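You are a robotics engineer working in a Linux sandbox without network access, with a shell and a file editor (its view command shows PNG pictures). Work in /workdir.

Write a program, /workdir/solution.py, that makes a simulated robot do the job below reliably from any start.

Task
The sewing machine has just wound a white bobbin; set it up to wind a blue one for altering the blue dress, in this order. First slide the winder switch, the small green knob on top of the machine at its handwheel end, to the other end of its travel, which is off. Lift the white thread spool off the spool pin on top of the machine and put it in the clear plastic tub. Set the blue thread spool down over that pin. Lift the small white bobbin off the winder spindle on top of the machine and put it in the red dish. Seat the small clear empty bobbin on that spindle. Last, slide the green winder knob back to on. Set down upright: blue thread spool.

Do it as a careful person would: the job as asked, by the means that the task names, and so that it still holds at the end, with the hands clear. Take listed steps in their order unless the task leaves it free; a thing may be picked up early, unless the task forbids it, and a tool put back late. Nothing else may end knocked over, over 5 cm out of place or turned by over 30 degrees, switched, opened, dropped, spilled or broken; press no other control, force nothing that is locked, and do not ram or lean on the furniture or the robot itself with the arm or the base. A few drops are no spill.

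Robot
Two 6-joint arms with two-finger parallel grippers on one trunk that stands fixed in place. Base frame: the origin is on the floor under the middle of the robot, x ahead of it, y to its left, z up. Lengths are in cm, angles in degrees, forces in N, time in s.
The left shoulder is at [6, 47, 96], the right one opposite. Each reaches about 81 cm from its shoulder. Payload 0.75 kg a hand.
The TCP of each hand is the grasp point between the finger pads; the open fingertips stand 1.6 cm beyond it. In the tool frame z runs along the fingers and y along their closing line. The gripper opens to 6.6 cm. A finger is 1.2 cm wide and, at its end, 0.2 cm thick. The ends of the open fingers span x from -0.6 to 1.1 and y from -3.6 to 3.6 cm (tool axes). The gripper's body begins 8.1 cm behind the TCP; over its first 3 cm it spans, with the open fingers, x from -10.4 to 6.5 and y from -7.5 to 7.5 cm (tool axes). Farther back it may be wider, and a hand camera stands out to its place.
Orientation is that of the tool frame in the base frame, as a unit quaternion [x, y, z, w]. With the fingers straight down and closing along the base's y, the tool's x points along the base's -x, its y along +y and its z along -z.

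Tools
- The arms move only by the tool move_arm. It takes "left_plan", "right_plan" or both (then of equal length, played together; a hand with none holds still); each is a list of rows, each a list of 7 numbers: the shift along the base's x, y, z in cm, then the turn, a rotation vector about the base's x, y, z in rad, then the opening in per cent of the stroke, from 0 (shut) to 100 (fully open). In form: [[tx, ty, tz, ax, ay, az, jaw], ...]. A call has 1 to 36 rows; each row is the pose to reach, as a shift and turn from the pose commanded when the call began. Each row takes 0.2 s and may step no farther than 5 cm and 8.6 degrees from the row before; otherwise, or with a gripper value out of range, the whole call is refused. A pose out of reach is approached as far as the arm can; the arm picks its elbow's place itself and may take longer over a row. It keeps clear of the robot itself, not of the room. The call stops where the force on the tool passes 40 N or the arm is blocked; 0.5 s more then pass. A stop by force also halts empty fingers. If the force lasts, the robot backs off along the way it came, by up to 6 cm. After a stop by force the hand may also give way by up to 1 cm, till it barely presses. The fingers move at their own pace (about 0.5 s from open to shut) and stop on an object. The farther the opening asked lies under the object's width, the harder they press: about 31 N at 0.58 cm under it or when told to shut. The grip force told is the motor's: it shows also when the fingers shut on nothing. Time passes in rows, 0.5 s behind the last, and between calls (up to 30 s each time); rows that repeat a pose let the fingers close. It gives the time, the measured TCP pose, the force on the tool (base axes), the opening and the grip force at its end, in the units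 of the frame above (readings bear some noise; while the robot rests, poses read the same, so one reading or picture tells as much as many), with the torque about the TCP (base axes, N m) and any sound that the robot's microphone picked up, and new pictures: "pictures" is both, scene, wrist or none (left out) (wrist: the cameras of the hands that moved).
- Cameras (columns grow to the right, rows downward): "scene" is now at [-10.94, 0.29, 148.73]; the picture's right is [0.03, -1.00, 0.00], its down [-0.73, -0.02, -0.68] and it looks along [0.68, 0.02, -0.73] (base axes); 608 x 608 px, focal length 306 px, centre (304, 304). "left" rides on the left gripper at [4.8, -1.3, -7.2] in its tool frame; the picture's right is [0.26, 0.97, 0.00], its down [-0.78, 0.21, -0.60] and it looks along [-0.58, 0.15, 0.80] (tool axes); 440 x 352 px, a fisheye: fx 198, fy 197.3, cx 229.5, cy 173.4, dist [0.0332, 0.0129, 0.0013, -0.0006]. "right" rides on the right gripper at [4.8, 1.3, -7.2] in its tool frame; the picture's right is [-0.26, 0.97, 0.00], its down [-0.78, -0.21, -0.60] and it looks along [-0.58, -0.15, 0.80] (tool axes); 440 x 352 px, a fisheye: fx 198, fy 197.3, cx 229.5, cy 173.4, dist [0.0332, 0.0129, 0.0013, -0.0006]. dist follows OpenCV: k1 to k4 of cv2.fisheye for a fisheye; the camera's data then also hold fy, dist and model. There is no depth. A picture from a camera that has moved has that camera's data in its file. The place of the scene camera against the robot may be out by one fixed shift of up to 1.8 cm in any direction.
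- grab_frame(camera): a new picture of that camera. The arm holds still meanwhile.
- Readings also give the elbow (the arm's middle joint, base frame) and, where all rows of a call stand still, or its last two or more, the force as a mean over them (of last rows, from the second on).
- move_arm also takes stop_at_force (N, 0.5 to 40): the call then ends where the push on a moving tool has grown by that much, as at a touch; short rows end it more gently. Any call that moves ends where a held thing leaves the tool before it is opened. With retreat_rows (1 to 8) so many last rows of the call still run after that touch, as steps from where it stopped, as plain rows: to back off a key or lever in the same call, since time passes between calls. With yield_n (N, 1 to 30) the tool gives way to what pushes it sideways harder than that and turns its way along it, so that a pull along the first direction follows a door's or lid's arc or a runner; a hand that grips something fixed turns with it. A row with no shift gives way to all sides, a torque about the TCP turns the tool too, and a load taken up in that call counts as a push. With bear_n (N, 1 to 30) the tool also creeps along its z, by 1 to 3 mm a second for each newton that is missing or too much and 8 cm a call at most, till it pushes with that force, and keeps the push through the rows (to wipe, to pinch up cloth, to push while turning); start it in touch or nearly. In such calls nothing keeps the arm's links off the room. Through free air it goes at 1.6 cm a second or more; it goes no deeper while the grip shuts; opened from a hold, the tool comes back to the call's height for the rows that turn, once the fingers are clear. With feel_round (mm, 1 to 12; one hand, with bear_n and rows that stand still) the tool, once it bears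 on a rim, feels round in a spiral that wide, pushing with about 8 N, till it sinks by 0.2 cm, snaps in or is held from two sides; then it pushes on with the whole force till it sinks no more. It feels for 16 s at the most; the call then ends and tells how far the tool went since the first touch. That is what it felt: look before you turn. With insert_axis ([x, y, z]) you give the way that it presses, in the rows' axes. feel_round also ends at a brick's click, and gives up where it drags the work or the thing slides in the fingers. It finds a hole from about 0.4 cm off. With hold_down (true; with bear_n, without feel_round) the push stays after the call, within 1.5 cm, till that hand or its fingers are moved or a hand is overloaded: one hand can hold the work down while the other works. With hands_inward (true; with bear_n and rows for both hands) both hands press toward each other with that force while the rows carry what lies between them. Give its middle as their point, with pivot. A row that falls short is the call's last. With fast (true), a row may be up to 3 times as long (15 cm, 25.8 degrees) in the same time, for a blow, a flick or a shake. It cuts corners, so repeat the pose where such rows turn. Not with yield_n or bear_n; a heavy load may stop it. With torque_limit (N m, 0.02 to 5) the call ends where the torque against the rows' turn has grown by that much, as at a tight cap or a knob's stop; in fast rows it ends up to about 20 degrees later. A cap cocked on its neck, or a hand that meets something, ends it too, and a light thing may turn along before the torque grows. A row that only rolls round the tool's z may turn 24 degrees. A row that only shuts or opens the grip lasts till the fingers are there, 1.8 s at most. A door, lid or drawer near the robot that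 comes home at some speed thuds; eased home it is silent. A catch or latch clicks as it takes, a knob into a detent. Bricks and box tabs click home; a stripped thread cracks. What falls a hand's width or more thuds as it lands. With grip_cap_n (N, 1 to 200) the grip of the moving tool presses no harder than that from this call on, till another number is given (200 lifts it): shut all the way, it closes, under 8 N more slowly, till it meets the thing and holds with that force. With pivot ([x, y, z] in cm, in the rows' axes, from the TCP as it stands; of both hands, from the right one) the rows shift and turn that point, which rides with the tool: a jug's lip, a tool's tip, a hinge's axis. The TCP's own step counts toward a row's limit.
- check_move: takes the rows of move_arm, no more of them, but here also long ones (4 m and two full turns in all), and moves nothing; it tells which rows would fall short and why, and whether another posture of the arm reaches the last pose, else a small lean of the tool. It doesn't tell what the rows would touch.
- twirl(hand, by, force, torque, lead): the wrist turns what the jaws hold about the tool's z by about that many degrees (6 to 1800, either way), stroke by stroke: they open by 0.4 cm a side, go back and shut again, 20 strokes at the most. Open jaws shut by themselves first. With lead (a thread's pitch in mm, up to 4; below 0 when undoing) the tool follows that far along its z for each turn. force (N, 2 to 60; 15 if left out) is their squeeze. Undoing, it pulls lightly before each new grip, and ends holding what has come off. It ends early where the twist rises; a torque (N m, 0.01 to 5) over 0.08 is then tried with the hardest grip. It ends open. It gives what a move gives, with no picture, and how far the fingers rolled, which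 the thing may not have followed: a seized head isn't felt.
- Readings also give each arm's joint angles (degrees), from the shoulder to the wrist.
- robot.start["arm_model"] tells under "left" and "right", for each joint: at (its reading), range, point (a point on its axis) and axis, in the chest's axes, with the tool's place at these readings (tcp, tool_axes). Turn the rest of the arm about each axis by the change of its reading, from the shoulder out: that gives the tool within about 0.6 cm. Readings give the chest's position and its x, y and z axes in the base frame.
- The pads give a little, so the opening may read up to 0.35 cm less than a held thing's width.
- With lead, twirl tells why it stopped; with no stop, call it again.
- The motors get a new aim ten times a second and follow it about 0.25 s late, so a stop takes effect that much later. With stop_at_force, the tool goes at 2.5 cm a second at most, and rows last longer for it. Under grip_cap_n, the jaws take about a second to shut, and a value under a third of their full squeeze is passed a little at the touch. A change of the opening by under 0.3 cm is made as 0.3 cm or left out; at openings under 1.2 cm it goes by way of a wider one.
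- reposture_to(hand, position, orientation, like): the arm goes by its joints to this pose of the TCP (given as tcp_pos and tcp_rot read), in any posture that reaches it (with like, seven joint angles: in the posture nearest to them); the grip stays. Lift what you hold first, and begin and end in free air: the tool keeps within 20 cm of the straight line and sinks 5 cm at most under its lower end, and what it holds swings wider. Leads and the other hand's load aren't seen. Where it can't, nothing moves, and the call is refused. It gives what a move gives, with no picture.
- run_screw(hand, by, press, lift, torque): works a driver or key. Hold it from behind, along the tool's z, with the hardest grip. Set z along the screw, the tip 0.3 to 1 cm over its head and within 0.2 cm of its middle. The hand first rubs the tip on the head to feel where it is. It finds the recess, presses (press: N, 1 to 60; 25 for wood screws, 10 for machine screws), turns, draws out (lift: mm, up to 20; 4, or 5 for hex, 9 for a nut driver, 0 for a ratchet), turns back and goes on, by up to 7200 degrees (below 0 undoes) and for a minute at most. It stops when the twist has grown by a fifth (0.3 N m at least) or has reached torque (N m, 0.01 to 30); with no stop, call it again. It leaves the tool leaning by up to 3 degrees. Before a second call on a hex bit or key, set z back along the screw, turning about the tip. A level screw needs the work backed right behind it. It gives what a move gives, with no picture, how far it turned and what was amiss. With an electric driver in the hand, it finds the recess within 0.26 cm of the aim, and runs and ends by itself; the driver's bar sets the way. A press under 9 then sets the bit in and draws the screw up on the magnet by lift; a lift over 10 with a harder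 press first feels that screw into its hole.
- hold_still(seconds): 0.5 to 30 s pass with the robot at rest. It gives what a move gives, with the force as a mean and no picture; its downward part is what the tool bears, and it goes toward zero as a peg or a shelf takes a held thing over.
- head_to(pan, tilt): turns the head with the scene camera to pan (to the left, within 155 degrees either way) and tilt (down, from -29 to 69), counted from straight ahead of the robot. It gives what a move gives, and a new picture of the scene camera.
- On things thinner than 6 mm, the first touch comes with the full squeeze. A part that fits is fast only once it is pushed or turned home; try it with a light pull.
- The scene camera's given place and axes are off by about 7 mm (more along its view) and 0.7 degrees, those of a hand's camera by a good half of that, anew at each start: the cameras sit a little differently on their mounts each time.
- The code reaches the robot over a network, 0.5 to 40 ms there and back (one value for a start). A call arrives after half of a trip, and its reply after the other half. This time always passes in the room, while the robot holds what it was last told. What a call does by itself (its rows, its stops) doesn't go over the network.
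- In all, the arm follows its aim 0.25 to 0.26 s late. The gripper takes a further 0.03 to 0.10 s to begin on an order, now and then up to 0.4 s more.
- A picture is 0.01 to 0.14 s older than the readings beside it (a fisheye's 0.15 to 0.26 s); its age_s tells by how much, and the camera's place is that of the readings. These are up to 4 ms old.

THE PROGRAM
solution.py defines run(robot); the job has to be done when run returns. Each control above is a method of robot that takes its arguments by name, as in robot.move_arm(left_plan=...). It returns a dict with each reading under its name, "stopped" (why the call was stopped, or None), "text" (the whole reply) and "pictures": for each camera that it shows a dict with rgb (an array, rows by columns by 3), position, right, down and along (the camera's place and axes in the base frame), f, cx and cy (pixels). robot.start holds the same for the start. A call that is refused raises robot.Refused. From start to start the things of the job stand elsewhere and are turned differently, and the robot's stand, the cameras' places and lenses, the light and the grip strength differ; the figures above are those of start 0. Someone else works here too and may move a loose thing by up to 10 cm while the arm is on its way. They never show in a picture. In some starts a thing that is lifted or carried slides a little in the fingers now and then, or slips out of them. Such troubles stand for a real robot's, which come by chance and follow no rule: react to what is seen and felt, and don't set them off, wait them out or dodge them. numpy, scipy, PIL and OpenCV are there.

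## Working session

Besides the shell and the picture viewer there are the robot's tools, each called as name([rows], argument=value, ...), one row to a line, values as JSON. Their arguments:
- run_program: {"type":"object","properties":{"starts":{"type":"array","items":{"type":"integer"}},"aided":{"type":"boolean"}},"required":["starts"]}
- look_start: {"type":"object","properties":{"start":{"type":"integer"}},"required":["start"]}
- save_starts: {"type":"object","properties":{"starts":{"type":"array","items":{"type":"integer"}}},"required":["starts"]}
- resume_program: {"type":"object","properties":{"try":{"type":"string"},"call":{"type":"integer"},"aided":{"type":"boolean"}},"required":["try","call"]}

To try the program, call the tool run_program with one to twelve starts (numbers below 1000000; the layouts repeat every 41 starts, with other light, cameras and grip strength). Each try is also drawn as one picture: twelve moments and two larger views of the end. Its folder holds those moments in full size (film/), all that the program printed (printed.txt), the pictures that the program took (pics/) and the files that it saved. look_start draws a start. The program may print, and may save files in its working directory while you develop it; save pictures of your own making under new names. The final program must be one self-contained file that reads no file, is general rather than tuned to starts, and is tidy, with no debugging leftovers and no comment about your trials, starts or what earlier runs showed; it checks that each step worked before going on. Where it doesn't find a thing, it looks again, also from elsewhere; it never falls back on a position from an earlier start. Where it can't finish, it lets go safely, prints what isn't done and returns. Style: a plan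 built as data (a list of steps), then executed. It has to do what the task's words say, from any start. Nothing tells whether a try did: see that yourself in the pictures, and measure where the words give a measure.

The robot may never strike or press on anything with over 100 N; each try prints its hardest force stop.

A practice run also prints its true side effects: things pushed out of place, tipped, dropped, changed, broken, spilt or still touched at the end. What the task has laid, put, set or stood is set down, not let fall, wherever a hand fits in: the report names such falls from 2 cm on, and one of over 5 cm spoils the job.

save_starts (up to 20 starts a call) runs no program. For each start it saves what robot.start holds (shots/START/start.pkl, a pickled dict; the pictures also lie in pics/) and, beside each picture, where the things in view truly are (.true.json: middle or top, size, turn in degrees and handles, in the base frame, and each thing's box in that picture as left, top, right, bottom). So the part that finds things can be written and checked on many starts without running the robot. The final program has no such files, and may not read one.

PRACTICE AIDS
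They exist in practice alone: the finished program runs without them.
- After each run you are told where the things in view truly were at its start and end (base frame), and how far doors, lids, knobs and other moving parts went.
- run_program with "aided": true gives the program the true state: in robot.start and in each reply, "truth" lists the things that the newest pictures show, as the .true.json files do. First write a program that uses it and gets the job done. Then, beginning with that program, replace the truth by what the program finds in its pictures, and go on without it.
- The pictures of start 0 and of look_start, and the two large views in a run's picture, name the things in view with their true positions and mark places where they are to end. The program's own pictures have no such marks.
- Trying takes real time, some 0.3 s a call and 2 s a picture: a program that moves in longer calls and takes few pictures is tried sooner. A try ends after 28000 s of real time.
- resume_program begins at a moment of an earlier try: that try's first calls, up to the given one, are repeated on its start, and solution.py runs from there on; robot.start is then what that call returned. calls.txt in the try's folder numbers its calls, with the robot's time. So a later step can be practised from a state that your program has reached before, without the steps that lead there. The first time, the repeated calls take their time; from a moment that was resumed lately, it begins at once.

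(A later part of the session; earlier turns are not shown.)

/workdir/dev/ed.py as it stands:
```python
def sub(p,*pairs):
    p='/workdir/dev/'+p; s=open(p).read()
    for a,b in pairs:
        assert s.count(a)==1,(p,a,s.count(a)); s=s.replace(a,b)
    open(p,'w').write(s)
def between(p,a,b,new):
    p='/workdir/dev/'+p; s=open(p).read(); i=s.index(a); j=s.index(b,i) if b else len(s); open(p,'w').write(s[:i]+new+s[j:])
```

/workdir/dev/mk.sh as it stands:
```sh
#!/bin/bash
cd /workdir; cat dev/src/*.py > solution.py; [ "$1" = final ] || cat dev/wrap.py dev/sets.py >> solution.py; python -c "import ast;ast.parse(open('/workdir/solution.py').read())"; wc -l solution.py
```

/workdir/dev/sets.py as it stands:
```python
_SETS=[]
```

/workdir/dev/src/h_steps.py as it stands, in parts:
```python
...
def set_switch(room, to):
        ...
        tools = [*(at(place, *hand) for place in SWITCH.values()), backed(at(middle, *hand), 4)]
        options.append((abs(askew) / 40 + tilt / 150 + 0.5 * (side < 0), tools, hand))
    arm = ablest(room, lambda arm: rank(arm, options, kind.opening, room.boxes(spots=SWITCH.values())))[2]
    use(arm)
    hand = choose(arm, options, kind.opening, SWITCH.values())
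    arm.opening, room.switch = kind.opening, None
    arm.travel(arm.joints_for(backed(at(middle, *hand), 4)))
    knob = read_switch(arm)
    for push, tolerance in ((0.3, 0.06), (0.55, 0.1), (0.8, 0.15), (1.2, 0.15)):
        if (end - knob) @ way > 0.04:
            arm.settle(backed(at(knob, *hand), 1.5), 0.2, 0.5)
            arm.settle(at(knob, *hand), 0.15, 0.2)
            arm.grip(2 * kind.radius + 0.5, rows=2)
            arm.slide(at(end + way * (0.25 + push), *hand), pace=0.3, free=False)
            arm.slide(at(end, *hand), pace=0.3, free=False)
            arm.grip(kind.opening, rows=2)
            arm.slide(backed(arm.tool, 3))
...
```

View /workdir/runs/014_start50/film.png

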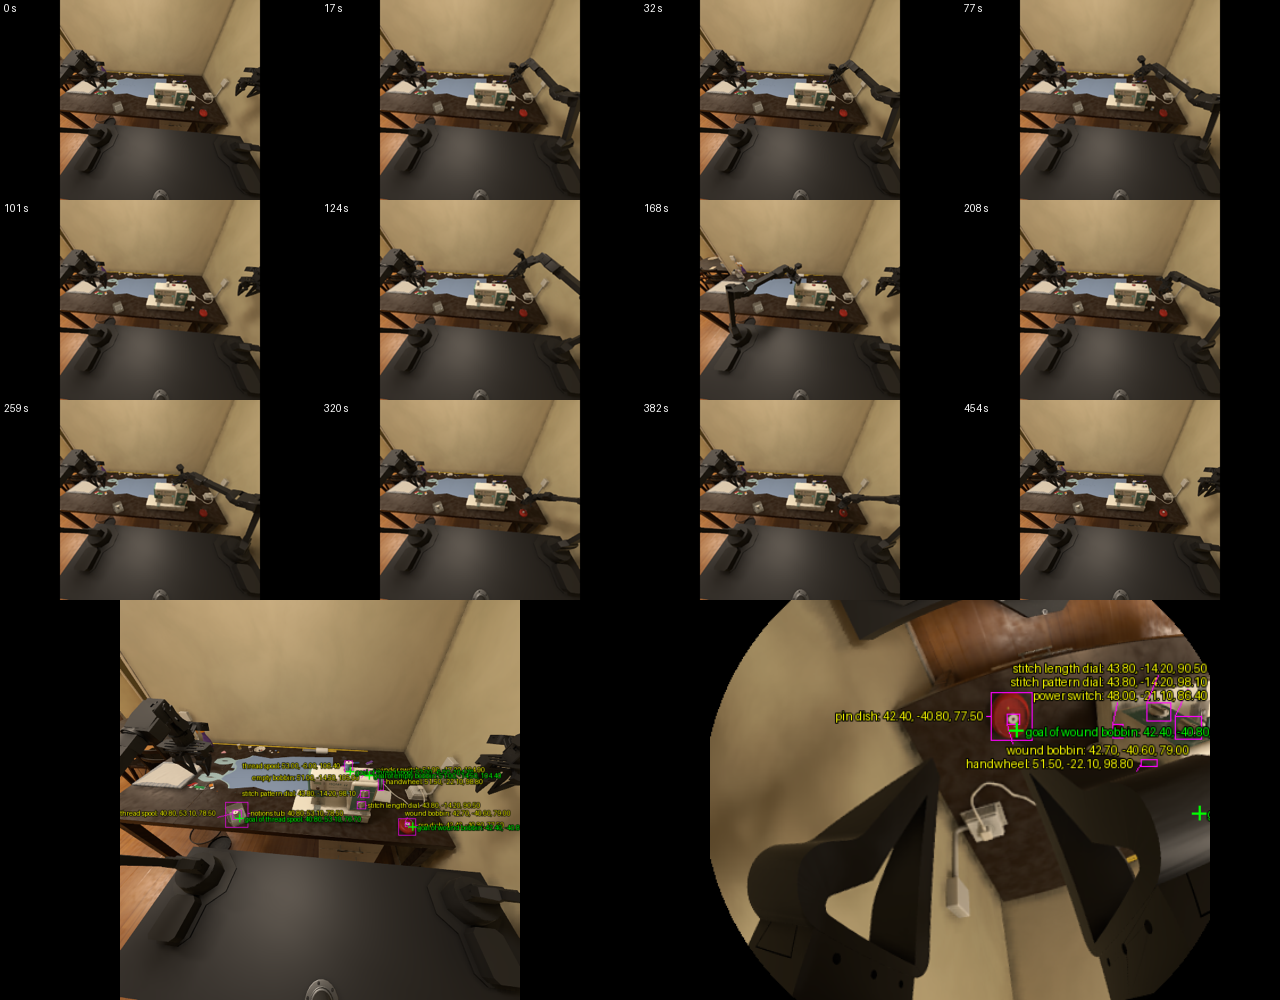

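```bash
cd /workdir; for d in runs/01[0-4]_*; do echo -n "$(basename $d): "; grep -E "fit#.* green share" $d/log.txt | sed -E 's/.*share ([0-9.]+) n [0-9]+ moved \[ *(-?[0-9.]+).*/\2/' | tr '\n' ' '; echo; done; grep -h -A12 "grip call[0-9]* 2.1 " runs/01[1-4]_*/log.txt | grep " C at" | sed -E 's/.*err \[ *(-?[0-9.]+).*F \[(.*)\]/\1 \2/' | awk 'NR%2==1' | tr -d , | awk '{printf "%s/%.0f ", $1, sqrt($2*$2+$3*$3+$4*$4)}'
```

```text
010_start10: 0.69 -0.7 -0.72 0.69 
010_start12: 0.71 -0.69 -0.72 0.68 
010_start14: 0.69 -0.71 -0.72 0.77 
010_start25: 0.7 -0.69 -0.71 0.68 
010_start4: 0.69 -0.7 -0.72 0.69 
010_start7: 0.7 -0.7 -0.71 0.69 
011_start17: 0.71 -0.69 -0.71 0.68 
011_start18: 0.7 -0.7 -0.72 0.69 
011_start19: 0.69 -0.72 -0.71 0.67 
011_start20: 0.69 -0.7 -0.72 0.68 
011_start21: 0.69 -0.68 -0.69 0.69 
011_start22: 0.71 -0.7 -0.73 0.7 
011_start23: 0.7 -0.71 -0.71 0.68 
011_start24: 0.7 -0.7 -0.72 0.69 
011_start26: 0.68 -0.68 -0.72 0.69 
011_start27: 0.7 -0.7 -0.71 0.69 
011_start28: 0.71 -0.7 -0.73 0.67 
011_start29: 0.69 -0.7 -0.71 0.69 
012_start45: 0.7 -0.71 -0.72 0.69 
012_start46: 0.7 -0.7 -0.71 0.7 
012_start47: 0.69 -0.69 -0.71 0.7 
013_start41: 0.69 -0.71 -0.72 0.67 
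013_start42: 0.7 -0.69 -0.7 0.71 
013_start43: 0.7 -0.7 -0.72 0.67 
013_start44: 0.69 -0.69 
014_start48: 0.7 -0.7 -0.72 0.69 
014_start50: 0.71 -0.64 -0.67 0.68 
014_start52: 0.71 -0.69 -0.7 0.7 
014_start53: 0.69 -0.69 -0.71 0.68 
014_start56: 0.71 -0.7 -0.73 0.69 
014_start57: 0.7 -0.7 -0.71 0.69 
014_start66: 0.7 -0.71 -0.72 0.7 
014_start69: 0.67 -0.7 -0.72 0.68 
014_start70: 0.69 -0.71 -0.72 0.69 
014_start84: 0.7 -0.7 -0.71 0.72 
0.23/12 -0.26/6 0.24/16 -0.22/3 0.24/20 -0.33/5 0.22/3 -0.23/21 0.24/7 -0.29/15 0.22/6 -0.25/5 0.24/4 -0.23/23 0.2/11 -0.23/20 0.24/10 -0.28/20 0.21/5 -0.27/32 0.24/3 -0.23/24 0.18/11 -0.3/14 0.23/9 -0.3/21 0.19/11 -0.17/21 0.22/19 -0.28/12 0.2/12 -0.29/23 0.26/12 -0.26/8 0.21/7 -0.26/16 0.24/16 0.23/26 -0.29/6 0.37/11 -0.27/17 0.21/3 -0.22/12 0.23/5 -0.29/15 0.24/4 -0.22/7 0.24/7 -0.28/6 0.27/17 -0.23/2 0.23/26 -0.23/12 0.21/20 -0.27/14 0.28/15 -0.33/4 
```

```bash
cd /workdir; python - <<'E'
import sys; sys.path.insert(0,'dev')
from ed import sub
sub('src/h_steps.py',("((0.3, 0.06), (0.55, 0.1), (0.8, 0.15), (1.2, 0.15))","((0.3, 0.04), (0.55, 0.07), (0.8, 0.1), (1.2, 0.15))"))
E
dev/mk.sh; python -c "
print([(n,n%41) for n in (1025,2051,3078,4104,5130,6156,7183,8210,9238,10267,11295,12323)])"
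```

```text
1614 solution.py
[(1025, 0), (2051, 1), (3078, 3), (4104, 4), (5130, 5), (6156, 6), (7183, 8), (8210, 10), (9238, 13), (10267, 17), (11295, 20), (12323, 23)]
```

run_program(starts=[1025,2051,3078,4104,5130,6156,7183,8210,9238,10267,11295,12323])

```text
start 1025: the program ran to its end; ended at 389 s after 188 calls; force stops 0; side effects: none; picture: runs/015_start1025/film.png
truly, at the start (base frame, cm): thread spool middle [53.0, -6.0, 106.4], turned -90.0 degrees; notions tub middle [41.0, 42.9, 78.5], turned 103.0 degrees; thread spool middle [53.2, -36.2, 78.1], turned -65.0 degrees; spool pin top [53.0, -6.0, 104.3], turned -90.0 degrees; wound bobbin middle [51.0, -14.5, 105.0], turned -90.0 degrees; pin dish middle [39.2, -38.3, 77.5], turned -71.0 degrees; bobbin winder top [51.0, -14.5, 104.4], turned -90.0 degrees; handwheel middle [51.5, -22.1, 98.8], turned to -0.0 degrees (shut 0.0, open 360.0); stitch pattern dial middle [43.8, -14.3, 98.1], turned to 0.0 degrees (shut 0.0, open 90.0); stitch length dial middle [43.8, -14.3, 90.5], turned to 0.0 degrees (shut 0.0, open 180.0)
truly, at the end (base frame, cm): thread spool middle [41.0, 43.0, 78.5], turned -10.0 degrees; notions tub middle [41.1, 42.9, 78.5], turned 103.0 degrees; thread spool middle [53.0, -6.1, 106.4], turned 4.0 degrees; spool pin top [53.0, -6.0, 104.3], turned -90.0 degrees; wound bobbin middle [39.4, -38.3, 79.0], turned -94.0 degrees; pin dish middle [39.2, -38.3, 77.5], turned -71.0 degrees; empty bobbin middle [51.0, -14.5, 105.0], turned -6.0 degrees; bobbin winder top [51.0, -14.5, 104.4], turned -90.0 degrees; handwheel middle [51.5, -22.1, 98.8], turned to 0.0 degrees (shut 0.0, open 360.0); stitch pattern dial middle [43.8, -14.3, 98.1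], turned to 0.0 degrees (shut 0.0, open 90.0); power switch middle [48.0, -21.1, 86.4], slid to -0.0 (shut 0.0, open 1.4); stitch length dial middle [43.8, -14.3, 90.5], turned to 0.0 degrees (shut 0.0, open 180.0)
truly, parts that move: handwheel turns from 0 (shut) to 360 (open) degrees: -0 at the start, -0 to -0 on the way, 0 at the end; stitch pattern dial turns from 0 (shut) to 90 (open) degrees: 0 at the start, 0 to 0 on the way, 0 at the end; stitch length dial turns from 0 (shut) to 180 (open) degrees: 0 at the start, 0 to 0 on the way, 0 at the end; reverse lever slides from 0 (shut) to 12 (open) mm: -0 at the start, -0 to -0 on the way, -0 at the end; presser foot lever turns from 0 (shut) to 20 (open) degrees: 19.9 at the start, 19.7 to 19.9 on the way, 19.7 at the end; start button slides from 0 (shut) to 2 (open) mm: -0 at the start, -0 to -0 on the way, -0 at the end; presser foot slides from 0 (shut) to 10 (open) mm: 8.9 at the start, 8.9 to 8.9 on the way, 8.9 at the end; bobbin cover slides from 0 (shut) to 38 (open) mm: 0 at the start, 0 to 0 on the way, 0 at the end
done: the machine is set up to wind the blue bobbin
calls 188 cpu 88 troubles []

start 2051: the program ran to its end; ended at 355 s after 166 calls; force stops 0; side effects: none; picture: runs/015_start2051/film.png
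truly, at the start (base frame, cm): thread spool middle [53.0, -6.0, 106.4], turned -90.0 degrees; notions tub middle [40.8, 54.5, 78.5], turned -94.0 degrees; thread spool middle [48.0, -30.6, 78.1], turned 172.0 degrees; spool pin top [53.0, -6.0, 104.3], turned -90.0 degrees; wound bobbin middle [51.0, -14.5, 105.0], turned -90.0 degrees; pin dish middle [37.1, -32.4, 77.5], turned -110.0 degrees; empty bobbin middle [49.6, -38.7, 76.6], turned -172.0 degrees; bobbin winder top [51.0, -14.5, 104.4], turned -90.0 degrees; handwheel middle [51.5, -22.1, 98.8], turned to -0.0 degrees (shut 0.0, open 360.0); stitch pattern dial middle [43.8, -14.3, 98.1], turned to 0.0 degrees (shut 0.0, open 90.0); stitch length dial middle [43.8, -14.3, 90.5], turned to 0.0 degrees (shut 0.0, open 180.0)
truly, at the end (base frame, cm): thread spool middle [41.4, 54.5, 78.5], turned -66.0 degrees; notions tub middle [40.9, 54.5, 78.5], turned -94.0 degrees; thread spool middle [53.0, -6.0, 106.4], turned 148.0 degrees; spool pin top [53.0, -6.0, 104.3], turned -90.0 degrees; wound bobbin middle [37.2, -32.6, 79.0], turned -74.0 degrees; pin dish middle [37.1, -32.4, 77.5], turned -110.0 degrees; empty bobbin middle [51.0, -14.5, 105.0], turned 163.0 degrees; bobbin winder top [51.0, -14.5, 104.4], turned -90.0 degrees; handwheel middle [51.5, -22.1, 98.8], turned to 0.0 degrees (shut 0.0, open 360.0); stitch pattern dial middle [43.8, -14.3, 98.1], turned to 0.0 degrees (shut 0.0, open 90.0); power switch middle [48.0, -21.1, 86.4], slid to -0.0 (shut 0.0, open 1.4); stitch length dial middle [43.8, -14.3, 90.5], turned to 0.0 degrees (shut 0.0, open 180.0)
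truly, parts that move: handwheel turns from 0 (shut) to 360 (open) degrees: -0 at the start, -0 to -0 on the way, 0 at the end; stitch pattern dial turns from 0 (shut) to 90 (open) degrees: 0 at the start, 0 to 0 on the way, 0 at the end; stitch length dial turns from 0 (shut) to 180 (open) degrees: 0 at the start, 0 to 0 on the way, 0 at the end; reverse lever slides from 0 (shut) to 12 (open) mm: -0 at the start, -0 to -0 on the way, -0 at the end; presser foot lever turns from 0 (shut) to 20 (open) degrees: 19.9 at the start, 19.5 to 19.9 on the way, 19.5 at the end; start button slides from 0 (shut) to 2 (open) mm: -0 at the start, -0 to -0 on the way, -0 at the end; presser foot slides from 0 (shut) to 10 (open) mm: 8.9 at the start, 8.9 to 8.9 on the way, 8.9 at the end; winder switch slides from 0 (shut) to 14 (open) mm: 14 at the start, -0 to 14 on the way, 14 at the end
done: the machine is set up to wind the blue bobbin
calls 166 cpu 81 troubles []

start 3078: the program ran to its end; ended at 350 s after 170 calls; force stops 0; side effects: none; picture: runs/015_start3078/film.png
truly, at the start (base frame, cm): winder switch middle [51.0, -17.2, 104.9], slid to 1.4 (shut 0.0, open 1.4); thread spool middle [53.0, -6.0, 106.4], turned -90.0 degrees; notions tub middle [42.0, 59.7, 78.5], turned 60.0 degrees; thread spool middle [46.7, -28.8, 78.1], turned -126.0 degrees; spool pin top [53.0, -6.0, 104.3], turned -90.0 degrees; wound bobbin middle [51.0, -14.5, 105.0], turned -90.0 degrees; pin dish middle [37.7, -38.6, 77.5], turned -111.0 degrees; empty bobbin middle [55.5, -44.5, 76.6], turned 153.0 degrees; bobbin winder top [51.0, -14.5, 104.4], turned -90.0 degrees; handwheel middle [51.5, -22.1, 98.8], turned to -0.0 degrees (shut 0.0, open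 360.0); stitch pattern dial middle [43.8, -14.3, 98.1], turned to 0.0 degrees (shut 0.0, open 90.0); power switch middle [48.0, -21.1, 86.4], slid to -0.0 (shut 0.0, open 1.4); stitch length dial middle [43.8, -14.3, 90.5], turned to 0.0 degrees (shut 0.0, open 180.0)
truly, at the end (base frame, cm): winder switch middle [51.0, -17.2, 104.9], slid to 1.4 (shut 0.0, open 1.4); thread spool middle [42.4, 59.8, 78.5], turned -71.0 degrees; notions tub middle [42.2, 59.7, 78.5], turned 60.0 degrees; thread spool middle [53.1, -6.0, 106.4], turned -175.0 degrees; spool pin top [53.0, -6.0, 104.3], turned -90.0 degrees; wound bobbin middle [37.9, -38.6, 79.0], turned -69.0 degrees; pin dish middle [37.7, -38.6, 77.5], turned -110.0 degrees; empty bobbin middle [51.0, -14.5, 105.0], turned -136.0 degrees; bobbin winder top [51.0, -14.5, 104.4], turned -90.0 degrees; handwheel middle [51.5, -22.1, 98.8], turned to -0.0 degrees (shut 0.0, open 360.0); stitch pattern dial middle [43.8, -14.2, 98.1], turned to 0.0 degrees (shut 0.0, open 90.0); power switch middle [48.0, -21.1, 86.4], slid to -0.0 (shut 0.0, open 1.4); stitch length dial middle [43.8, -14.2, 90.5], turned to 0.0 degrees (shut 0.0, open 180.0)
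truly, parts that move: winder switch slides from 0 (shut) to 14 (open) mm: 14 at the start, -0 to 14 on the way, 14 at the end; handwheel turns from 0 (shut) to 360 (open) degrees: -0 at the start, -0 to -0 on the way, -0 at the end; stitch pattern dial turns from 0 (shut) to 90 (open) degrees: 0 at the start, 0 to 0 on the way, 0 at the end; power switch slides from 0 (shut) to 14 (open) mm: -0 at the start, -0 to -0 on the way, -0 at the end; stitch length dial turns from 0 (shut) to 180 (open) degrees: 0 at the start, 0 to 0 on the way, 0 at the end; reverse lever slides from 0 (shut) to 12 (open) mm: -0 at the start, -0 to -0 on the way, -0 at the end; presser foot lever turns from 0 (shut) to 20 (open) degrees: 19.9 at the start, 19.6 to 19.9 on the way, 19.6 at the end; winder spindle turns from 0 (shut) to 360 (open) degrees: -0 at the start, -2.2 to -0 on the way, -2.2 at the end
done: the machine is set up to wind the blue bobbin
calls 170 cpu 66 troubles []

start 4104: the program ran to its end; ended at 325 s after 157 calls; force stops 0; side effects: none; picture: runs/015_start4104/film.png
truly, at the start (base frame, cm): winder switch middle [51.0, -17.2, 104.9], slid to 1.4 (shut 0.0, open 1.4); thread spool middle [53.0, -6.0, 106.4], turned -90.0 degrees; notions tub middle [39.2, 59.2, 78.5], turned -4.0 degrees; thread spool middle [56.6, -39.6, 78.1], turned -73.0 degrees; spool pin top [53.0, -6.0, 104.3], turned -90.0 degrees; wound bobbin middle [51.0, -14.5, 105.0], turned -90.0 degrees; pin dish middle [42.7, -39.4, 77.5], turned -48.0 degrees; empty bobbin middle [55.1, -34.6, 76.6], turned 174.0 degrees; bobbin winder top [51.0, -14.5, 104.4], turned -90.0 degrees; handwheel middle [51.5, -22.1, 98.8], turned to -0.0 degrees (shut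 0.0, open 360.0); stitch pattern dial middle [43.8, -14.3, 98.1], turned to 0.0 degrees (shut 0.0, open 90.0); stitch length dial middle [43.8, -14.3, 90.5], turned to 0.0 degrees (shut 0.0, open 180.0)
truly, at the end (base frame, cm): winder switch middle [51.0, -17.2, 104.9], slid to 1.4 (shut 0.0, open 1.4); thread spool middle [39.5, 59.1, 78.5], turned 43.0 degrees; notions tub middle [39.4, 59.3, 78.5], turned -4.0 degrees; thread spool middle [53.1, -5.9, 106.4], turned -72.0 degrees; spool pin top [53.0, -6.0, 104.3], turned -90.0 degrees; wound bobbin middle [42.8, -39.4, 79.0], turned -106.0 degrees; pin dish middle [42.7, -39.4, 77.5], turned -48.0 degrees; empty bobbin middle [51.0, -14.5, 105.0], turned 163.0 degrees; bobbin winder top [51.0, -14.5, 104.4], turned -90.0 degrees; handwheel middle [51.5, -22.1, 98.8], turned to -0.0 degrees (shut 0.0, open 360.0); stitch pattern dial middle [43.8, -14.2, 98.1], turned to 0.0 degrees (shut 0.0, open 90.0); power switch middle [48.0, -21.1, 86.4], slid to -0.0 (shut 0.0, open 1.4); stitch length dial middle [43.8, -14.2, 90.5], turned to 0.0 degrees (shut 0.0, open 180.0)
truly, parts that move: winder switch slides from 0 (shut) to 14 (open) mm: 14 at the start, -0 to 14 on the way, 14 at the end; handwheel turns from 0 (shut) to 360 (open) degrees: -0 at the start, -0 to -0 on the way, -0 at the end; stitch pattern dial turns from 0 (shut) to 90 (open) degrees: 0 at the start, 0 to 0 on the way, 0 at the end; stitch length dial turns from 0 (shut) to 180 (open) degrees: 0 at the start, 0 to 0 on the way, 0 at the end; reverse lever slides from 0 (shut) to 12 (open) mm: -0 at the start, -0 to -0 on the way, -0 at the end; presser foot lever turns from 0 (shut) to 20 (open) degrees: 19.9 at the start, 19.7 to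 19.9 on the way, 19.7 at the end; start button slides from 0 (shut) to 2 (open) mm: -0 at the start, -0 to -0 on the way, -0 at the end; power switch slides from 0 (shut) to 14 (open) mm: -0 at the start, -0 to -0 on the way, -0 at the end
done: the machine is set up to wind the blue bobbin
calls 157 cpu 66 troubles []

start 5130: the program ran to its end; ended at 373 s after 187 calls; force stops 0; side effects: none; picture: runs/015_start5130/film.png
truly, at the start (base frame, cm): winder switch middle [51.0, -17.2, 104.9], slid to 1.4 (shut 0.0, open 1.4); thread spool middle [53.0, -6.0, 106.4], turned -90.0 degrees; notions tub middle [44.7, 51.9, 78.5], turned 9.0 degrees; thread spool middle [55.4, -25.7, 78.1], turned -161.0 degrees; spool pin top [53.0, -6.0, 104.3], turned -90.0 degrees; wound bobbin middle [51.0, -14.5, 105.0], turned -90.0 degrees; pin dish middle [39.4, -42.4, 77.5], turned 32.0 degrees; empty bobbin middle [52.1, -37.8, 76.6], turned -133.0 degrees; bobbin winder top [51.0, -14.5, 104.4], turned -90.0 degrees; handwheel middle [51.5, -22.1, 98.8], turned to -0.0 degrees (shut 0.0, open 360.0); stitch pattern dial middle [43.8, -14.3, 98.1], turned to 0.0 degrees (shut 0.0, open 90.0); stitch length dial middle [43.8, -14.3, 90.5], turned to 0.0 degrees (shut 0.0, open 180.0)
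truly, at the end (base frame, cm): winder switch middle [51.0, -17.2, 104.9], slid to 1.4 (shut 0.0, open 1.4); thread spool middle [44.8, 51.8, 78.5], turned -110.0 degrees; notions tub middle [44.8, 51.9, 78.5], turned 9.0 degrees; thread spool middle [53.0, -5.9, 106.4], turned -179.0 degrees; spool pin top [53.0, -6.0, 104.3], turned -90.0 degrees; wound bobbin middle [39.4, -42.4, 79.0], turned -81.0 degrees; pin dish middle [39.4, -42.4, 77.5], turned 32.0 degrees; empty bobbin middle [51.0, -14.5, 105.0], turned -156.0 degrees; bobbin winder top [51.0, -14.5, 104.4], turned -90.0 degrees; handwheel middle [51.5, -22.1, 98.8], turned to 0.0 degrees (shut 0.0, open 360.0); stitch pattern dial middle [43.8, -14.3, 98.1], turned to 0.0 degrees (shut 0.0, open 90.0); power switch middle [48.0, -21.1, 86.4], slid to -0.0 (shut 0.0, open 1.4); stitch length dial middle [43.8, -14.3, 90.5], turned to 0.0 degrees (shut 0.0, open 180.0)
truly, parts that move: winder switch slides from 0 (shut) to 14 (open) mm: 14 at the start, -0 to 14 on the way, 14 at the end; handwheel turns from 0 (shut) to 360 (open) degrees: -0 at the start, -0 to -0 on the way, 0 at the end; stitch pattern dial turns from 0 (shut) to 90 (open) degrees: 0 at the start, 0 to 0 on the way, 0 at the end; stitch length dial turns from 0 (shut) to 180 (open) degrees: 0 at the start, 0 to 0 on the way, 0 at the end; reverse lever slides from 0 (shut) to 12 (open) mm: -0 at the start, -0 to -0 on the way, -0 at the end; presser foot lever turns from 0 (shut) to 20 (open) degrees: 19.9 at the start, 19.6 to 19.9 on the way, 19.6 at the end; start button slides from 0 (shut) to 2 (open) mm: -0 at the start, -0 to -0 on the way, -0 at the end; power switch slides from 0 (shut) to 14 (open) mm: -0 at the start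, -0 to -0 on the way, -0 at the end
done: the machine is set up to wind the blue bobbin
calls 187 cpu 75 troubles []

start 6156: the program ran to its end; ended at 405 s after 174 calls; force stops 0; side effects: none; picture: runs/015_start6156/film.png
truly, at the start (base frame, cm): thread spool middle [53.0, -6.0, 106.4], turned -90.0 degrees; notions tub middle [44.4, 34.9, 78.5], turned 102.0 degrees; thread spool middle [49.5, -25.1, 78.1], turned 3.0 degrees; spool pin top [53.0, -6.0, 104.3], turned -90.0 degrees; wound bobbin middle [51.0, -14.5, 105.0], turned -90.0 degrees; pin dish middle [44.2, -37.8, 77.5], turned 176.0 degrees; empty bobbin middle [56.4, -37.1, 76.6], turned -139.0 degrees; bobbin winder top [51.0, -14.5, 104.4], turned -90.0 degrees; handwheel middle [51.5, -22.1, 98.8], turned to -0.0 degrees (shut 0.0, open 360.0); stitch pattern dial middle [43.8, -14.3, 98.1], turned to 0.0 degrees (shut 0.0, open 90.0); stitch length dial middle [43.8, -14.3, 90.5], turned to 0.0 degrees (shut 0.0, open 180.0)
truly, at the end (base frame, cm): winder switch middle [51.0, -17.2, 104.9], slid to 1.4 (shut 0.0, open 1.4); thread spool middle [44.6, 34.9, 78.5], turned -28.0 degrees; notions tub middle [44.5, 34.9, 78.5], turned 102.0 degrees; thread spool middle [53.1, -6.0, 106.4], turned -84.0 degrees; spool pin top [53.0, -6.0, 104.3], turned -90.0 degrees; wound bobbin middle [44.4, -37.7, 79.0], turned 156.0 degrees; pin dish middle [44.2, -37.8, 77.5], turned 176.0 degrees; empty bobbin middle [51.0, -14.5, 105.0], turned -140.0 degrees; bobbin winder top [51.0, -14.5, 104.4], turned -90.0 degrees; handwheel middle [51.5, -22.1, 98.8], turned to 0.0 degrees (shut 0.0, open 360.0); stitch pattern dial middle [43.8, -14.3, 98.1], turned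 to 0.0 degrees (shut 0.0, open 90.0); winder spindle middle [51.0, -14.5, 104.8], turned to -0.0 degrees (shut 0.0, open 360.0); power switch middle [48.0, -21.1, 86.4], slid to -0.0 (shut 0.0, open 1.4); stitch length dial middle [43.8, -14.3, 90.5], turned to 0.0 degrees (shut 0.0, open 180.0)
truly, parts that move: handwheel turns from 0 (shut) to 360 (open) degrees: -0 at the start, -0 to -0 on the way, 0 at the end; stitch pattern dial turns from 0 (shut) to 90 (open) degrees: 0 at the start, 0 to 0 on the way, 0 at the end; stitch length dial turns from 0 (shut) to 180 (open) degrees: 0 at the start, 0 to 0 on the way, 0 at the end; reverse lever slides from 0 (shut) to 12 (open) mm: -0 at the start, -0 to -0 on the way, -0 at the end; presser foot lever turns from 0 (shut) to 20 (open) degrees: 19.9 at the start, 19.7 to 19.9 on the way, 19.7 at the end; start button slides from 0 (shut) to 2 (open) mm: -0 at the start, -0 to -0 on the way, -0 at the end; presser foot slides from 0 (shut) to 10 (open) mm: 8.9 at the start, 8.9 to 8.9 on the way, 8.9 at the end; winder switch slides from 0 (shut) to 14 (open) mm: 14 at the start, -0 to 14 on the way, 14 at the end
done: the machine is set up to wind the blue bobbin
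calls 174 cpu 99 troubles ['c43 the white spool is no longer where it was']

start 7183: the program ran to its end; ended at 360 s after 174 calls; force stops 0; side effects: none; picture: runs/015_start7183/film.png
truly, at the start (base frame, cm): thread spool middle [53.0, -6.0, 106.4], turned -90.0 degrees; notions tub middle [42.0, 48.8, 78.5], turned 112.0 degrees; thread spool middle [54.0, -31.0, 78.1], turned 20.0 degrees; spool pin top [53.0, -6.0, 104.3], turned -90.0 degrees; wound bobbin middle [51.0, -14.5, 105.0], turned -90.0 degrees; pin dish middle [40.1, -31.8, 77.5], turned 42.0 degrees; empty bobbin middle [55.6, -41.7, 76.6], turned 49.0 degrees; bobbin winder top [51.0, -14.5, 104.4], turned -90.0 degrees; handwheel middle [51.5, -22.1, 98.8], turned to -0.0 degrees (shut 0.0, open 360.0); stitch pattern dial middle [43.8, -14.3, 98.1], turned to 0.0 degrees (shut 0.0, open 90.0); stitch length dial middle [43.8, -14.3, 90.5], turned to 0.0 degrees (shut 0.0, open 180.0)
truly, at the end (base frame, cm): thread spool middle [42.3, 49.0, 78.5], turned 1.0 degrees; notions tub middle [42.2, 48.8, 78.5], turned 112.0 degrees; thread spool middle [53.1, -5.9, 106.4], turned 10.0 degrees; spool pin top [53.0, -6.0, 104.3], turned -90.0 degrees; wound bobbin middle [40.2, -31.7, 79.0], turned -161.0 degrees; pin dish middle [40.1, -31.8, 77.5], turned 42.0 degrees; empty bobbin middle [51.0, -14.5, 105.0], turned 129.0 degrees; bobbin winder top [51.0, -14.5, 104.4], turned -90.0 degrees; handwheel middle [51.5, -22.1, 98.8], turned to 0.0 degrees (shut 0.0, open 360.0); stitch pattern dial middle [43.8, -14.3, 98.1], turned to 0.0 degrees (shut 0.0, open 90.0); power switch middle [48.0, -21.1, 86.4], slid to -0.0 (shut 0.0, open 1.4); stitch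 length dial middle [43.8, -14.3, 90.5], turned to 0.0 degrees (shut 0.0, open 180.0)
truly, parts that move: handwheel turns from 0 (shut) to 360 (open) degrees: -0 at the start, -0 to -0 on the way, 0 at the end; stitch pattern dial turns from 0 (shut) to 90 (open) degrees: 0 at the start, 0 to 0 on the way, 0 at the end; stitch length dial turns from 0 (shut) to 180 (open) degrees: 0 at the start, 0 to 0 on the way, 0 at the end; reverse lever slides from 0 (shut) to 12 (open) mm: -0 at the start, -0 to -0 on the way, -0 at the end; presser foot lever turns from 0 (shut) to 20 (open) degrees: 19.9 at the start, 19.6 to 19.9 on the way, 19.6 at the end; start button slides from 0 (shut) to 2 (open) mm: -0 at the start, -0 to -0 on the way, -0 at the end; needle slides from 0 (shut) to 29 (open) mm: 0.9 at the start, 0.9 to 1.3 on the way, 1.3 at the end; winder switch slides from 0 (shut) to 14 (open) mm: 14 at the start, -0 to 14 on the way, 14 at the end
done: the machine is set up to wind the blue bobbin
calls 174 cpu 79 troubles []

start 8210: the program ran to its end; ended at 335 s after 154 calls; force stops 0; side effects: none; picture: runs/015_start8210/film.png
truly, at the start (base frame, cm): winder switch middle [51.0, -17.2, 104.9], slid to 1.4 (shut 0.0, open 1.4); thread spool middle [53.0, -6.0, 106.4], turned -90.0 degrees; notions tub middle [49.7, 55.4, 78.5], turned -134.0 degrees; thread spool middle [48.4, -25.8, 78.1], turned -143.0 degrees; spool pin top [53.0, -6.0, 104.3], turned -90.0 degrees; wound bobbin middle [51.0, -14.5, 105.0], turned -90.0 degrees; pin dish middle [41.7, -43.4, 77.5], turned -40.0 degrees; empty bobbin middle [49.3, -31.4, 76.6], turned 62.0 degrees; bobbin winder top [51.0, -14.5, 104.4], turned -90.0 degrees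; handwheel middle [51.5, -22.1, 98.8], turned to -0.0 degrees (shut 0.0, open 360.0); stitch pattern dial middle [43.8, -14.3, 98.1], turned to 0.0 degrees (shut 0.0, open 90.0); stitch length dial middle [43.8, -14.3, 90.5], turned to 0.0 degrees (shut 0.0, open 180.0)
truly, at the end (base frame, cm): winder switch middle [51.0, -17.2, 104.9], slid to 1.4 (shut 0.0, open 1.4); thread spool middle [50.0, 55.5, 78.5], turned -88.0 degrees; notions tub middle [49.9, 55.4, 78.5], turned -134.0 degrees; thread spool middle [53.1, -5.9, 106.4], turned -141.0 degrees; spool pin top [53.0, -6.0, 104.3], turned -90.0 degrees; wound bobbin middle [41.6, -43.6, 79.0], turned -70.0 degrees; pin dish middle [41.7, -43.4, 77.5], turned -40.0 degrees; empty bobbin middle [51.0, -14.5, 105.0], turned 52.0 degrees; bobbin winder top [51.0, -14.5, 104.4], turned -90.0 degrees; handwheel middle [51.5, -22.1, 98.8], turned to 0.0 degrees (shut 0.0, open 360.0); stitch pattern dial middle [43.8, -14.3, 98.1], turned to 0.0 degrees (shut 0.0, open 90.0); power switch middle [48.0, -21.1, 86.4], slid to -0.0 (shut 0.0, open 1.4); stitch length dial middle [43.8, -14.3, 90.5], turned to 0.0 degrees (shut 0.0, open 180.0)
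truly, parts that move: winder switch slides from 0 (shut) to 14 (open) mm: 14 at the start, -0 to 14 on the way, 14 at the end; handwheel turns from 0 (shut) to 360 (open) degrees: -0 at the start, -0 to -0 on the way, 0 at the end; stitch pattern dial turns from 0 (shut) to 90 (open) degrees: 0 at the start, 0 to 0 on the way, 0 at the end; stitch length dial turns from 0 (shut) to 180 (open) degrees: 0 at the start, 0 to 0 on the way, 0 at the end; reverse lever slides from 0 (shut) to 12 (open) mm: -0 at the start, -0 to -0 on the way, -0 at the end; presser foot lever turns from 0 (shut) to 20 (open) degrees: 19.9 at the start, 19.7 to 19.9 on the way, 19.7 at the end; start button slides from 0 (shut) to 2 (open) mm: -0 at the start, -0 to -0 on the way, -0 at the end; power switch slides from 0 (shut) to 14 (open) mm: -0 at the start, -0 to -0 on the way, -0 at the end
done: the machine is set up to wind the blue bobbin
calls 154 cpu 78 troubles []

start 9238: the program ran to its end; ended at 429 s after 186 calls; force stops 0; side effects: none; picture: runs/015_start9238/film.png
truly, at the start (base frame, cm): winder switch middle [51.0, -17.2, 104.9], slid to 1.4 (shut 0.0, open 1.4); thread spool middle [53.0, -6.0, 106.4], turned -90.0 degrees; notions tub middle [45.0, 58.4, 78.5], turned -175.0 degrees; thread spool middle [45.8, -25.3, 78.1], turned -166.0 degrees; spool pin top [53.0, -6.0, 104.3], turned -90.0 degrees; wound bobbin middle [51.0, -14.5, 105.0], turned -90.0 degrees; pin dish middle [38.1, -33.6, 77.5], turned 84.0 degrees; empty bobbin middle [55.8, -39.8, 76.6], turned -1.0 degrees; bobbin winder top [51.0, -14.5, 104.4], turned -90.0 degrees; handwheel middle [51.5, -22.1, 98.8], turned to -0.0 degrees (shut 0.0, open 360.0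); stitch pattern dial middle [43.8, -14.3, 98.1], turned to 0.0 degrees (shut 0.0, open 90.0); stitch length dial middle [43.8, -14.3, 90.5], turned to 0.0 degrees (shut 0.0, open 180.0)
truly, at the end (base frame, cm): winder switch middle [51.0, -17.2, 104.9], slid to 1.4 (shut 0.0, open 1.4); thread spool middle [45.1, 58.6, 78.5], turned 51.0 degrees; notions tub middle [45.1, 58.4, 78.5], turned -175.0 degrees; thread spool middle [53.1, -6.0, 106.4], turned 144.0 degrees; spool pin top [53.0, -6.0, 104.3], turned -90.0 degrees; wound bobbin middle [38.1, -33.6, 79.0], turned -84.0 degrees; pin dish middle [38.1, -33.6, 77.5], turned 84.0 degrees; empty bobbin middle [51.0, -14.5, 105.0], turned 61.0 degrees; bobbin winder top [51.0, -14.5, 104.4], turned -90.0 degrees; handwheel middle [51.5, -22.1, 98.8], turned to 0.0 degrees (shut 0.0, open 360.0); stitch pattern dial middle [43.8, -14.3, 98.1], turned to 0.0 degrees (shut 0.0, open 90.0); power switch middle [48.0, -21.1, 86.4], slid to -0.0 (shut 0.0, open 1.4); stitch length dial middle [43.8, -14.3, 90.5], turned to 0.0 degrees (shut 0.0, open 180.0)
truly, parts that move: winder switch slides from 0 (shut) to 14 (open) mm: 14 at the start, -0 to 14 on the way, 14 at the end; handwheel turns from 0 (shut) to 360 (open) degrees: -0 at the start, -0 to -0 on the way, 0 at the end; stitch pattern dial turns from 0 (shut) to 90 (open) degrees: 0 at the start, 0 to 0 on the way, 0 at the end; stitch length dial turns from 0 (shut) to 180 (open) degrees: 0 at the start, 0 to 0 on the way, 0 at the end; reverse lever slides from 0 (shut) to 12 (open) mm: -0 at the start, -0 to -0 on the way, -0 at the end; presser foot lever turns from 0 (shut) to 20 (open) degrees: 19.9 at the start, 19.6 to 19.9 on the way,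 19.6 at the end; start button slides from 0 (shut) to 2 (open) mm: -0 at the start, -0 to -0 on the way, -0 at the end; winder spindle turns from 0 (shut) to 360 (open) degrees: -0 at the start, -1 to 1.8 on the way, 1.7 at the end
done: the machine is set up to wind the blue bobbin
calls 186 cpu 99 troubles ['c52 the white spool is no longer where it was']

start 10267: the program ran to its end; ended at 298 s after 140 calls; force stops 0; side effects: none; picture: runs/015_start10267/film.png
truly, at the start (base frame, cm): winder switch middle [41.0, -17.2, 104.9], slid to 1.4 (shut 0.0, open 1.4); thread spool middle [43.0, -6.0, 106.4], turned -90.0 degrees; notions tub middle [33.7, 39.2, 78.5], turned 41.0 degrees; thread spool middle [38.8, -41.0, 78.1], turned -142.0 degrees; spool pin top [43.0, -6.0, 104.3], turned -90.0 degrees; wound bobbin middle [41.0, -14.5, 105.0], turned -90.0 degrees; pin dish middle [28.6, -33.1, 77.5], turned 67.0 degrees; empty bobbin middle [40.3, -33.5, 76.6], turned 15.0 degrees; bobbin winder top [41.0, -14.5, 104.4], turned -90.0 degrees; handwheel middle [41.5, -22.1, 98.8], turned to -0.0 degrees (shut 0.0, open 360.0); winder spindle middle [41.0, -14.5, 104.8], turned to -0.0 degrees (shut 0.0, open 360.0); stitch pattern dial middle [33.8, -14.3, 98.1], turned to 0.0 degrees (shut 0.0, open 90.0); power switch middle [38.0, -21.1, 86.4], slid to -0.0 (shut 0.0, open 1.4); stitch length dial middle [33.8, -14.3, 90.5], turned to 0.0 degrees (shut 0.0, open 180.0); start button middle [36.3, 9.8, 93.1], slid to -0.0 (shut 0.0, open 0.2)
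truly, at the end (base frame, cm): winder switch middle [41.0, -17.2, 104.9], slid to 1.4 (shut 0.0, open 1.4); thread spool middle [34.0, 39.3, 78.5], turned -88.0 degrees; notions tub middle [33.8, 39.1, 78.5], turned 41.0 degrees; thread spool middle [43.0, -5.9, 106.4], turned -140.0 degrees; spool pin top [43.0, -6.0, 104.3], turned -90.0 degrees; wound bobbin middle [28.9, -33.2, 79.0], turned -51.0 degrees; pin dish middle [28.6, -33.1, 77.5], turned 67.0 degrees; empty bobbin middle [41.0, -14.5, 105.0], turned 96.0 degrees; bobbin winder top [41.0, -14.5, 104.4], turned -90.0 degrees; handwheel middle [41.5, -22.1, 98.8], turned to 0.0 degrees (shut 0.0, open 360.0); winder spindle middle [41.0, -14.5, 104.8], turned to -0.4 degrees (shut 0.0, open 360.0); stitch pattern dial middle [33.8, -14.2, 98.1], turned to 0.0 degrees (shut 0.0, open 90.0); power switch middle [38.0, -21.1, 86.4], slid to -0.0 (shut 0.0, open 1.4); stitch length dial middle [33.8, -14.2, 90.5], turned to 0.0 degrees (shut 0.0, open 180.0); start button middle [36.3, 9.8, 93.1], slid to -0.0 (shut 0.0, open 0.2)
truly, parts that move: winder switch slides from 0 (shut) to 14 (open) mm: 14 at the start, -0 to 14 on the way, 14 at the end; handwheel turns from 0 (shut) to 360 (open) degrees: -0 at the start, -0 to -0 on the way, 0 at the end; winder spindle turns from 0 (shut) to 360 (open) degrees: -0 at the start, -0.4 to 0.6 on the way, -0.4 at the end; stitch pattern dial turns from 0 (shut) to 90 (open) degrees: 0 at the start, 0 to 0 on the way, 0 at the end; power switch slides from 0 (shut) to 14 (open) mm: -0 at the start, -0 to -0 on the way, -0 at the end; stitch length dial turns from 0 (shut) to 180 (open) degrees: 0 at the start, 0 to 0 on the way, 0 at the end; start button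 slides from 0 (shut) to 2 (open) mm: -0 at the start, -0 to -0 on the way, -0 at the end; reverse lever slides from 0 (shut) to 12 (open) mm: -0 at the start, -0 to -0 on the way, -0 at the end
done: the machine is set up to wind the blue bobbin
calls 140 cpu 65 troubles []

start 11295: the program ran to its end; ended at 338 s after 161 calls; force stops 0; side effects: none; picture: runs/015_start11295/film.png
truly, at the start (base frame, cm): thread spool middle [53.0, -6.0, 106.4], turned -90.0 degrees; notions tub middle [48.4, 42.0, 78.5], turned -117.0 degrees; thread spool middle [54.2, -40.8, 78.1], turned 101.0 degrees; spool pin top [53.0, -6.0, 104.3], turned -90.0 degrees; wound bobbin middle [51.0, -14.5, 105.0], turned -90.0 degrees; pin dish middle [42.9, -33.0, 77.5], turned -95.0 degrees; bobbin winder top [51.0, -14.5, 104.4], turned -90.0 degrees; handwheel middle [51.5, -22.1, 98.8], turned to -0.0 degrees (shut 0.0, open 360.0); stitch pattern dial middle [43.8, -14.3, 98.1], turned to 0.0 degrees (shut 0.0, open 90.0); stitch length dial middle [43.8, -14.3, 90.5], turned to 0.0 degrees (shut 0.0, open 180.0)
truly, at the end (base frame, cm): thread spool middle [48.8, 41.8, 78.5], turned -81.0 degrees; notions tub middle [48.6, 41.9, 78.5], turned -117.0 degrees; thread spool middle [53.1, -6.0, 106.4], turned 102.0 degrees; spool pin top [53.0, -6.0, 104.3], turned -90.0 degrees; wound bobbin middle [43.0, -33.0, 78.9], turned -71.0 degrees; pin dish middle [42.9, -33.0, 77.5], turned -95.0 degrees; empty bobbin middle [51.0, -14.5, 105.0], turned -106.0 degrees; bobbin winder top [51.0, -14.5, 104.4], turned -90.0 degrees; handwheel middle [51.5, -22.1, 98.8], turned to 0.0 degrees (shut 0.0, open 360.0); stitch pattern dial middle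 [43.8, -14.2, 98.1], turned to 0.0 degrees (shut 0.0, open 90.0); stitch length dial middle [43.8, -14.2, 90.5], turned to 0.0 degrees (shut 0.0, open 180.0)
truly, parts that move: handwheel turns from 0 (shut) to 360 (open) degrees: -0 at the start, -0 to -0 on the way, 0 at the end; stitch pattern dial turns from 0 (shut) to 90 (open) degrees: 0 at the start, 0 to 0 on the way, 0 at the end; stitch length dial turns from 0 (shut) to 180 (open) degrees: 0 at the start, 0 to 0 on the way, 0 at the end; reverse lever slides from 0 (shut) to 12 (open) mm: -0 at the start, -0 to -0 on the way, -0 at the end; presser foot lever turns from 0 (shut) to 20 (open) degrees: 19.9 at the start, 19.7 to 19.9 on the way, 19.7 at the end; start button slides from 0 (shut) to 2 (open) mm: -0 at the start, -0 to -0 on the way, -0 at the end; presser foot slides from 0 (shut) to 10 (open) mm: 8.9 at the start, 8.9 to 8.9 on the way, 8.9 at the end; bobbin cover slides from 0 (shut) to 38 (open) mm: 0 at the start, 0 to 0 on the way, 0 at the end
done: the machine is set up to wind the blue bobbin
calls 161 cpu 75 troubles []

start 12323: the program ran to its end; ended at 319 s after 150 calls; force stops 0; side effects: none; picture: runs/015_start12323/film.png
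truly, at the start (base frame, cm): winder switch middle [51.0, -17.2, 104.9], slid to 1.4 (shut 0.0, open 1.4); thread spool middle [53.0, -6.0, 106.4], turned -90.0 degrees; notions tub middle [45.4, 37.9, 78.5], turned 19.0 degrees; thread spool middle [56.5, -43.2, 78.1], turned 174.0 degrees; spool pin top [53.0, -6.0, 104.3], turned -90.0 degrees; wound bobbin middle [51.0, -14.5, 105.0], turned -90.0 degrees; pin dish middle [40.2, -39.0, 77.5], turned -144.0 degrees; empty bobbin middle [54.2, -39.0, 76.6], turned -144.0 degrees; bobbin winder top [51.0, -14.5, 104.4], turned -90.0 degrees; handwheel middle [51.5, -22.1, 98.8], turned to -0.0 degrees (shut 0.0, open 360.0); stitch pattern dial middle [43.8, -14.3, 98.1], turned to 0.0 degrees (shut 0.0, open 90.0); power switch middle [48.0, -21.1, 86.4], slid to -0.0 (shut 0.0, open 1.4); stitch length dial middle [43.8, -14.3, 90.5], turned to 0.0 degrees (shut 0.0, open 180.0)
truly, at the end (base frame, cm): winder switch middle [51.0, -17.2, 104.9], slid to 1.4 (shut 0.0, open 1.4); thread spool middle [45.7, 38.0, 78.5], turned -101.0 degrees; notions tub middle [45.5, 37.9, 78.5], turned 19.0 degrees; thread spool middle [53.0, -6.1, 106.4], turned 164.0 degrees; spool pin top [53.0, -6.0, 104.3], turned -90.0 degrees; wound bobbin middle [40.1, -38.7, 79.0], turned 176.0 degrees; pin dish middle [40.2, -39.0, 77.5], turned -144.0 degrees; empty bobbin middle [51.0, -14.5, 105.0], turned -64.0 degrees; bobbin winder top [51.0, -14.5, 104.4], turned -90.0 degrees; handwheel middle [51.5, -22.1, 98.8], turned to 0.0 degrees (shut 0.0, open 360.0); stitch pattern dial middle [43.8, -14.3, 98.1], turned to 0.0 degrees (shut 0.0, open 90.0); winder spindle middle [51.0, -14.5, 104.8], turned to -0.1 degrees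 (shut 0.0, open 360.0); power switch middle [48.0, -21.1, 86.4], slid to -0.0 (shut 0.0, open 1.4); stitch length dial middle [43.8, -14.3, 90.5], turned to 0.0 degrees (shut 0.0, open 180.0)
truly, parts that move: winder switch slides from 0 (shut) to 14 (open) mm: 14 at the start, -0 to 14 on the way, 14 at the end; handwheel turns from 0 (shut) to 360 (open) degrees: -0 at the start, -0 to -0 on the way, 0 at the end; stitch pattern dial turns from 0 (shut) to 90 (open) degrees: 0 at the start, 0 to 0 on the way, 0 at the end; power switch slides from 0 (shut) to 14 (open) mm: -0 at the start, -0 to -0 on the way, -0 at the end; stitch length dial turns from 0 (shut) to 180 (open) degrees: 0 at the start, 0 to 0 on the way, 0 at the end; reverse lever slides from 0 (shut) to 12 (open) mm: -0 at the start, -0 to -0 on the way, -0 at the end; presser foot lever turns from 0 (shut) to 20 (open) degrees: 19.9 at the start, 19.7 to 19.9 on the way, 19.7 at the end; winder spindle turns from 0 (shut) to 360 (open) degrees: -0 at the start, -0.2 to -0 on the way, -0.1 at the end
done: the machine is set up to wind the blue bobbin
calls 150 cpu 64 troubles []
```

```bash
cd /workdir; for d in runs/015_*; do echo -n "$(basename $d): "; grep -E "fit#.* green share" $d/log.txt | sed -E 's/.*share ([0-9.]+) n [0-9]+ moved \[ *(-?[0-9.]+).*/\2/' | tr '\n' ' '; echo -n " sounds: "; grep -c "~~" $d/log.txt | tr '\n' ' '; echo; done; for s in 6156 9238; do grep -E "spot white spool|sight white spool False" runs/015_start$s/log.txt | cut -c1-200; done; grep -h "~~" runs/01[45]_*/log.txt | cut -c1-100 | sort | uniq -c | sort -rn | head; cat dev/rv.py | head -30
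```

```text
015_start1025: 0.7 -0.7 -0.71 0.69  sounds: 0 
015_start10267: 0.7 -0.7 -0.71 0.68  sounds: 0 
015_start11295: 0.71 -0.7 -0.71 0.69  sounds: 0 
015_start12323: 0.7 -0.7 -0.72 0.7  sounds: 0 
015_start2051: 0.7 -0.7 -0.71 0.72  sounds: 0 
015_start3078: 0.7 -0.7 -0.72 0.69  sounds: 0 
015_start4104: 0.7 -0.7 -0.71 0.69  sounds: 0 
015_start5130: 0.7 -0.7 -0.71 0.69  sounds: 0 
015_start6156: 0.69 -0.7 -0.72 0.69  sounds: 0 
015_start7183: 0.7 -0.7 -0.72 0.7  sounds: 0 
015_start8210: 0.69 -0.7 -0.7 0.68  sounds: 0 
015_start9238: 0.71 -0.65 -0.69 -0.72 0.7  sounds: 0 
  sight white spool False [-0.84 14.58 28.17]
  spot white spool [-0.84 14.58 28.14] True (array([-1.62,  6.5 , 28.15]), array([0., 0., 1.]), False)
  sight white spool False [-0.79 14.12 28.15]
  spot white spool [-0.79 14.12 28.14] True (array([ 2.09, 20.1 , 28.14]), array([-0.,  0.,  1.]), False)
"""rv.py run fit-numbers... : overlays of logged fits.  options: z=zoom (crop round the outline), c=cols, raw=1"""
import sys; sys.path.insert(0,'/workdir/dev')
from lib import *
def unpk(P):
    if isinstance(P,tuple): return (MACHINE+[Part(P[2],P[3])])[:P[1]] if P[1]>len(MACHINE) else MACHINE[:P[1]]
    return [Part(c,p) for c,p in P]
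def load(run):
    import glob
    return pickle.load(open(sorted(glob.glob(f'/workdir/runs/*{run}/log.pkl'))[-1],'rb'))
def getfit(L,F,i):
    f=F[i]; v=View(L[f['call']][2]['pictures'][f['cam']]); v.clear=np.unpackbits(f['clear'])[:v.clear.size].reshape(v.clear.shape)
    return v,unpk(f['parts']),f,[(unpk(p),T) for p,T in f['others']]
def draw(v,parts,T,backdrop,others,z=0,raw=0,label=''):
    sc=z or 1.5
    im=overlay(v,parts,T,backdrop,others,sc) if not raw else cv2.resize(np.ascontiguousarray(v.lens['rgb'][:,:,::-1]),None,fx=sc,fy=sc,interpolation=cv2.INTER_CUBIC)
    if z:
        c=v.project(carried(T,np.vstack([p.points for p in parts]).mean(0)))*sc; im=cv2.getRectSubPix(im,(400,400),tuple(map(float,c)))
    cv2.putText(im,label,(3,14),0,.5,(0,255,255),1); return im
if __name__=='__main__':
    L,F=load(sys.argv[1]); o=dict(a.split('=') for a in sys.argv[2:] if '=' in a); ims=[]
    for i in [int(a) for a in sys.argv[2:] if '=' not in a]:
        v,parts,f,others=getfit(L,F,i)
        ims.append(draw(v,parts,f['res'][0],f['backdrop'],others,int(o.get('z',0)),int(o.get('raw',0)),f"#{i} call{f['call']} {f['res'][2]:.2f}"))
    mont(ims,'/tmp/m.png',int(o.get('c',4 if 'z' in o else 3)),float(o.get('s',1)))
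```

```bash
cd /workdir; for s in 1025 11295; do n=$(grep -E "fit#.* green share" runs/015_start$s/log.txt | sed -E 's/.*fit#([0-9]+).*/\1/' | tr '\n' ' '); python dev/rv.py 015_start$s $n z=2 raw=1 s=0.7; cp /tmp/m.png /tmp/m_$s.png; done; python -c "
import cv2,numpy as np
cv2.imwrite('/tmp/m.png',np.vstack([cv2.imread(f'/tmp/m_{s}.png') for s in (1025,11295)]))"
```

```text
(no output)
```

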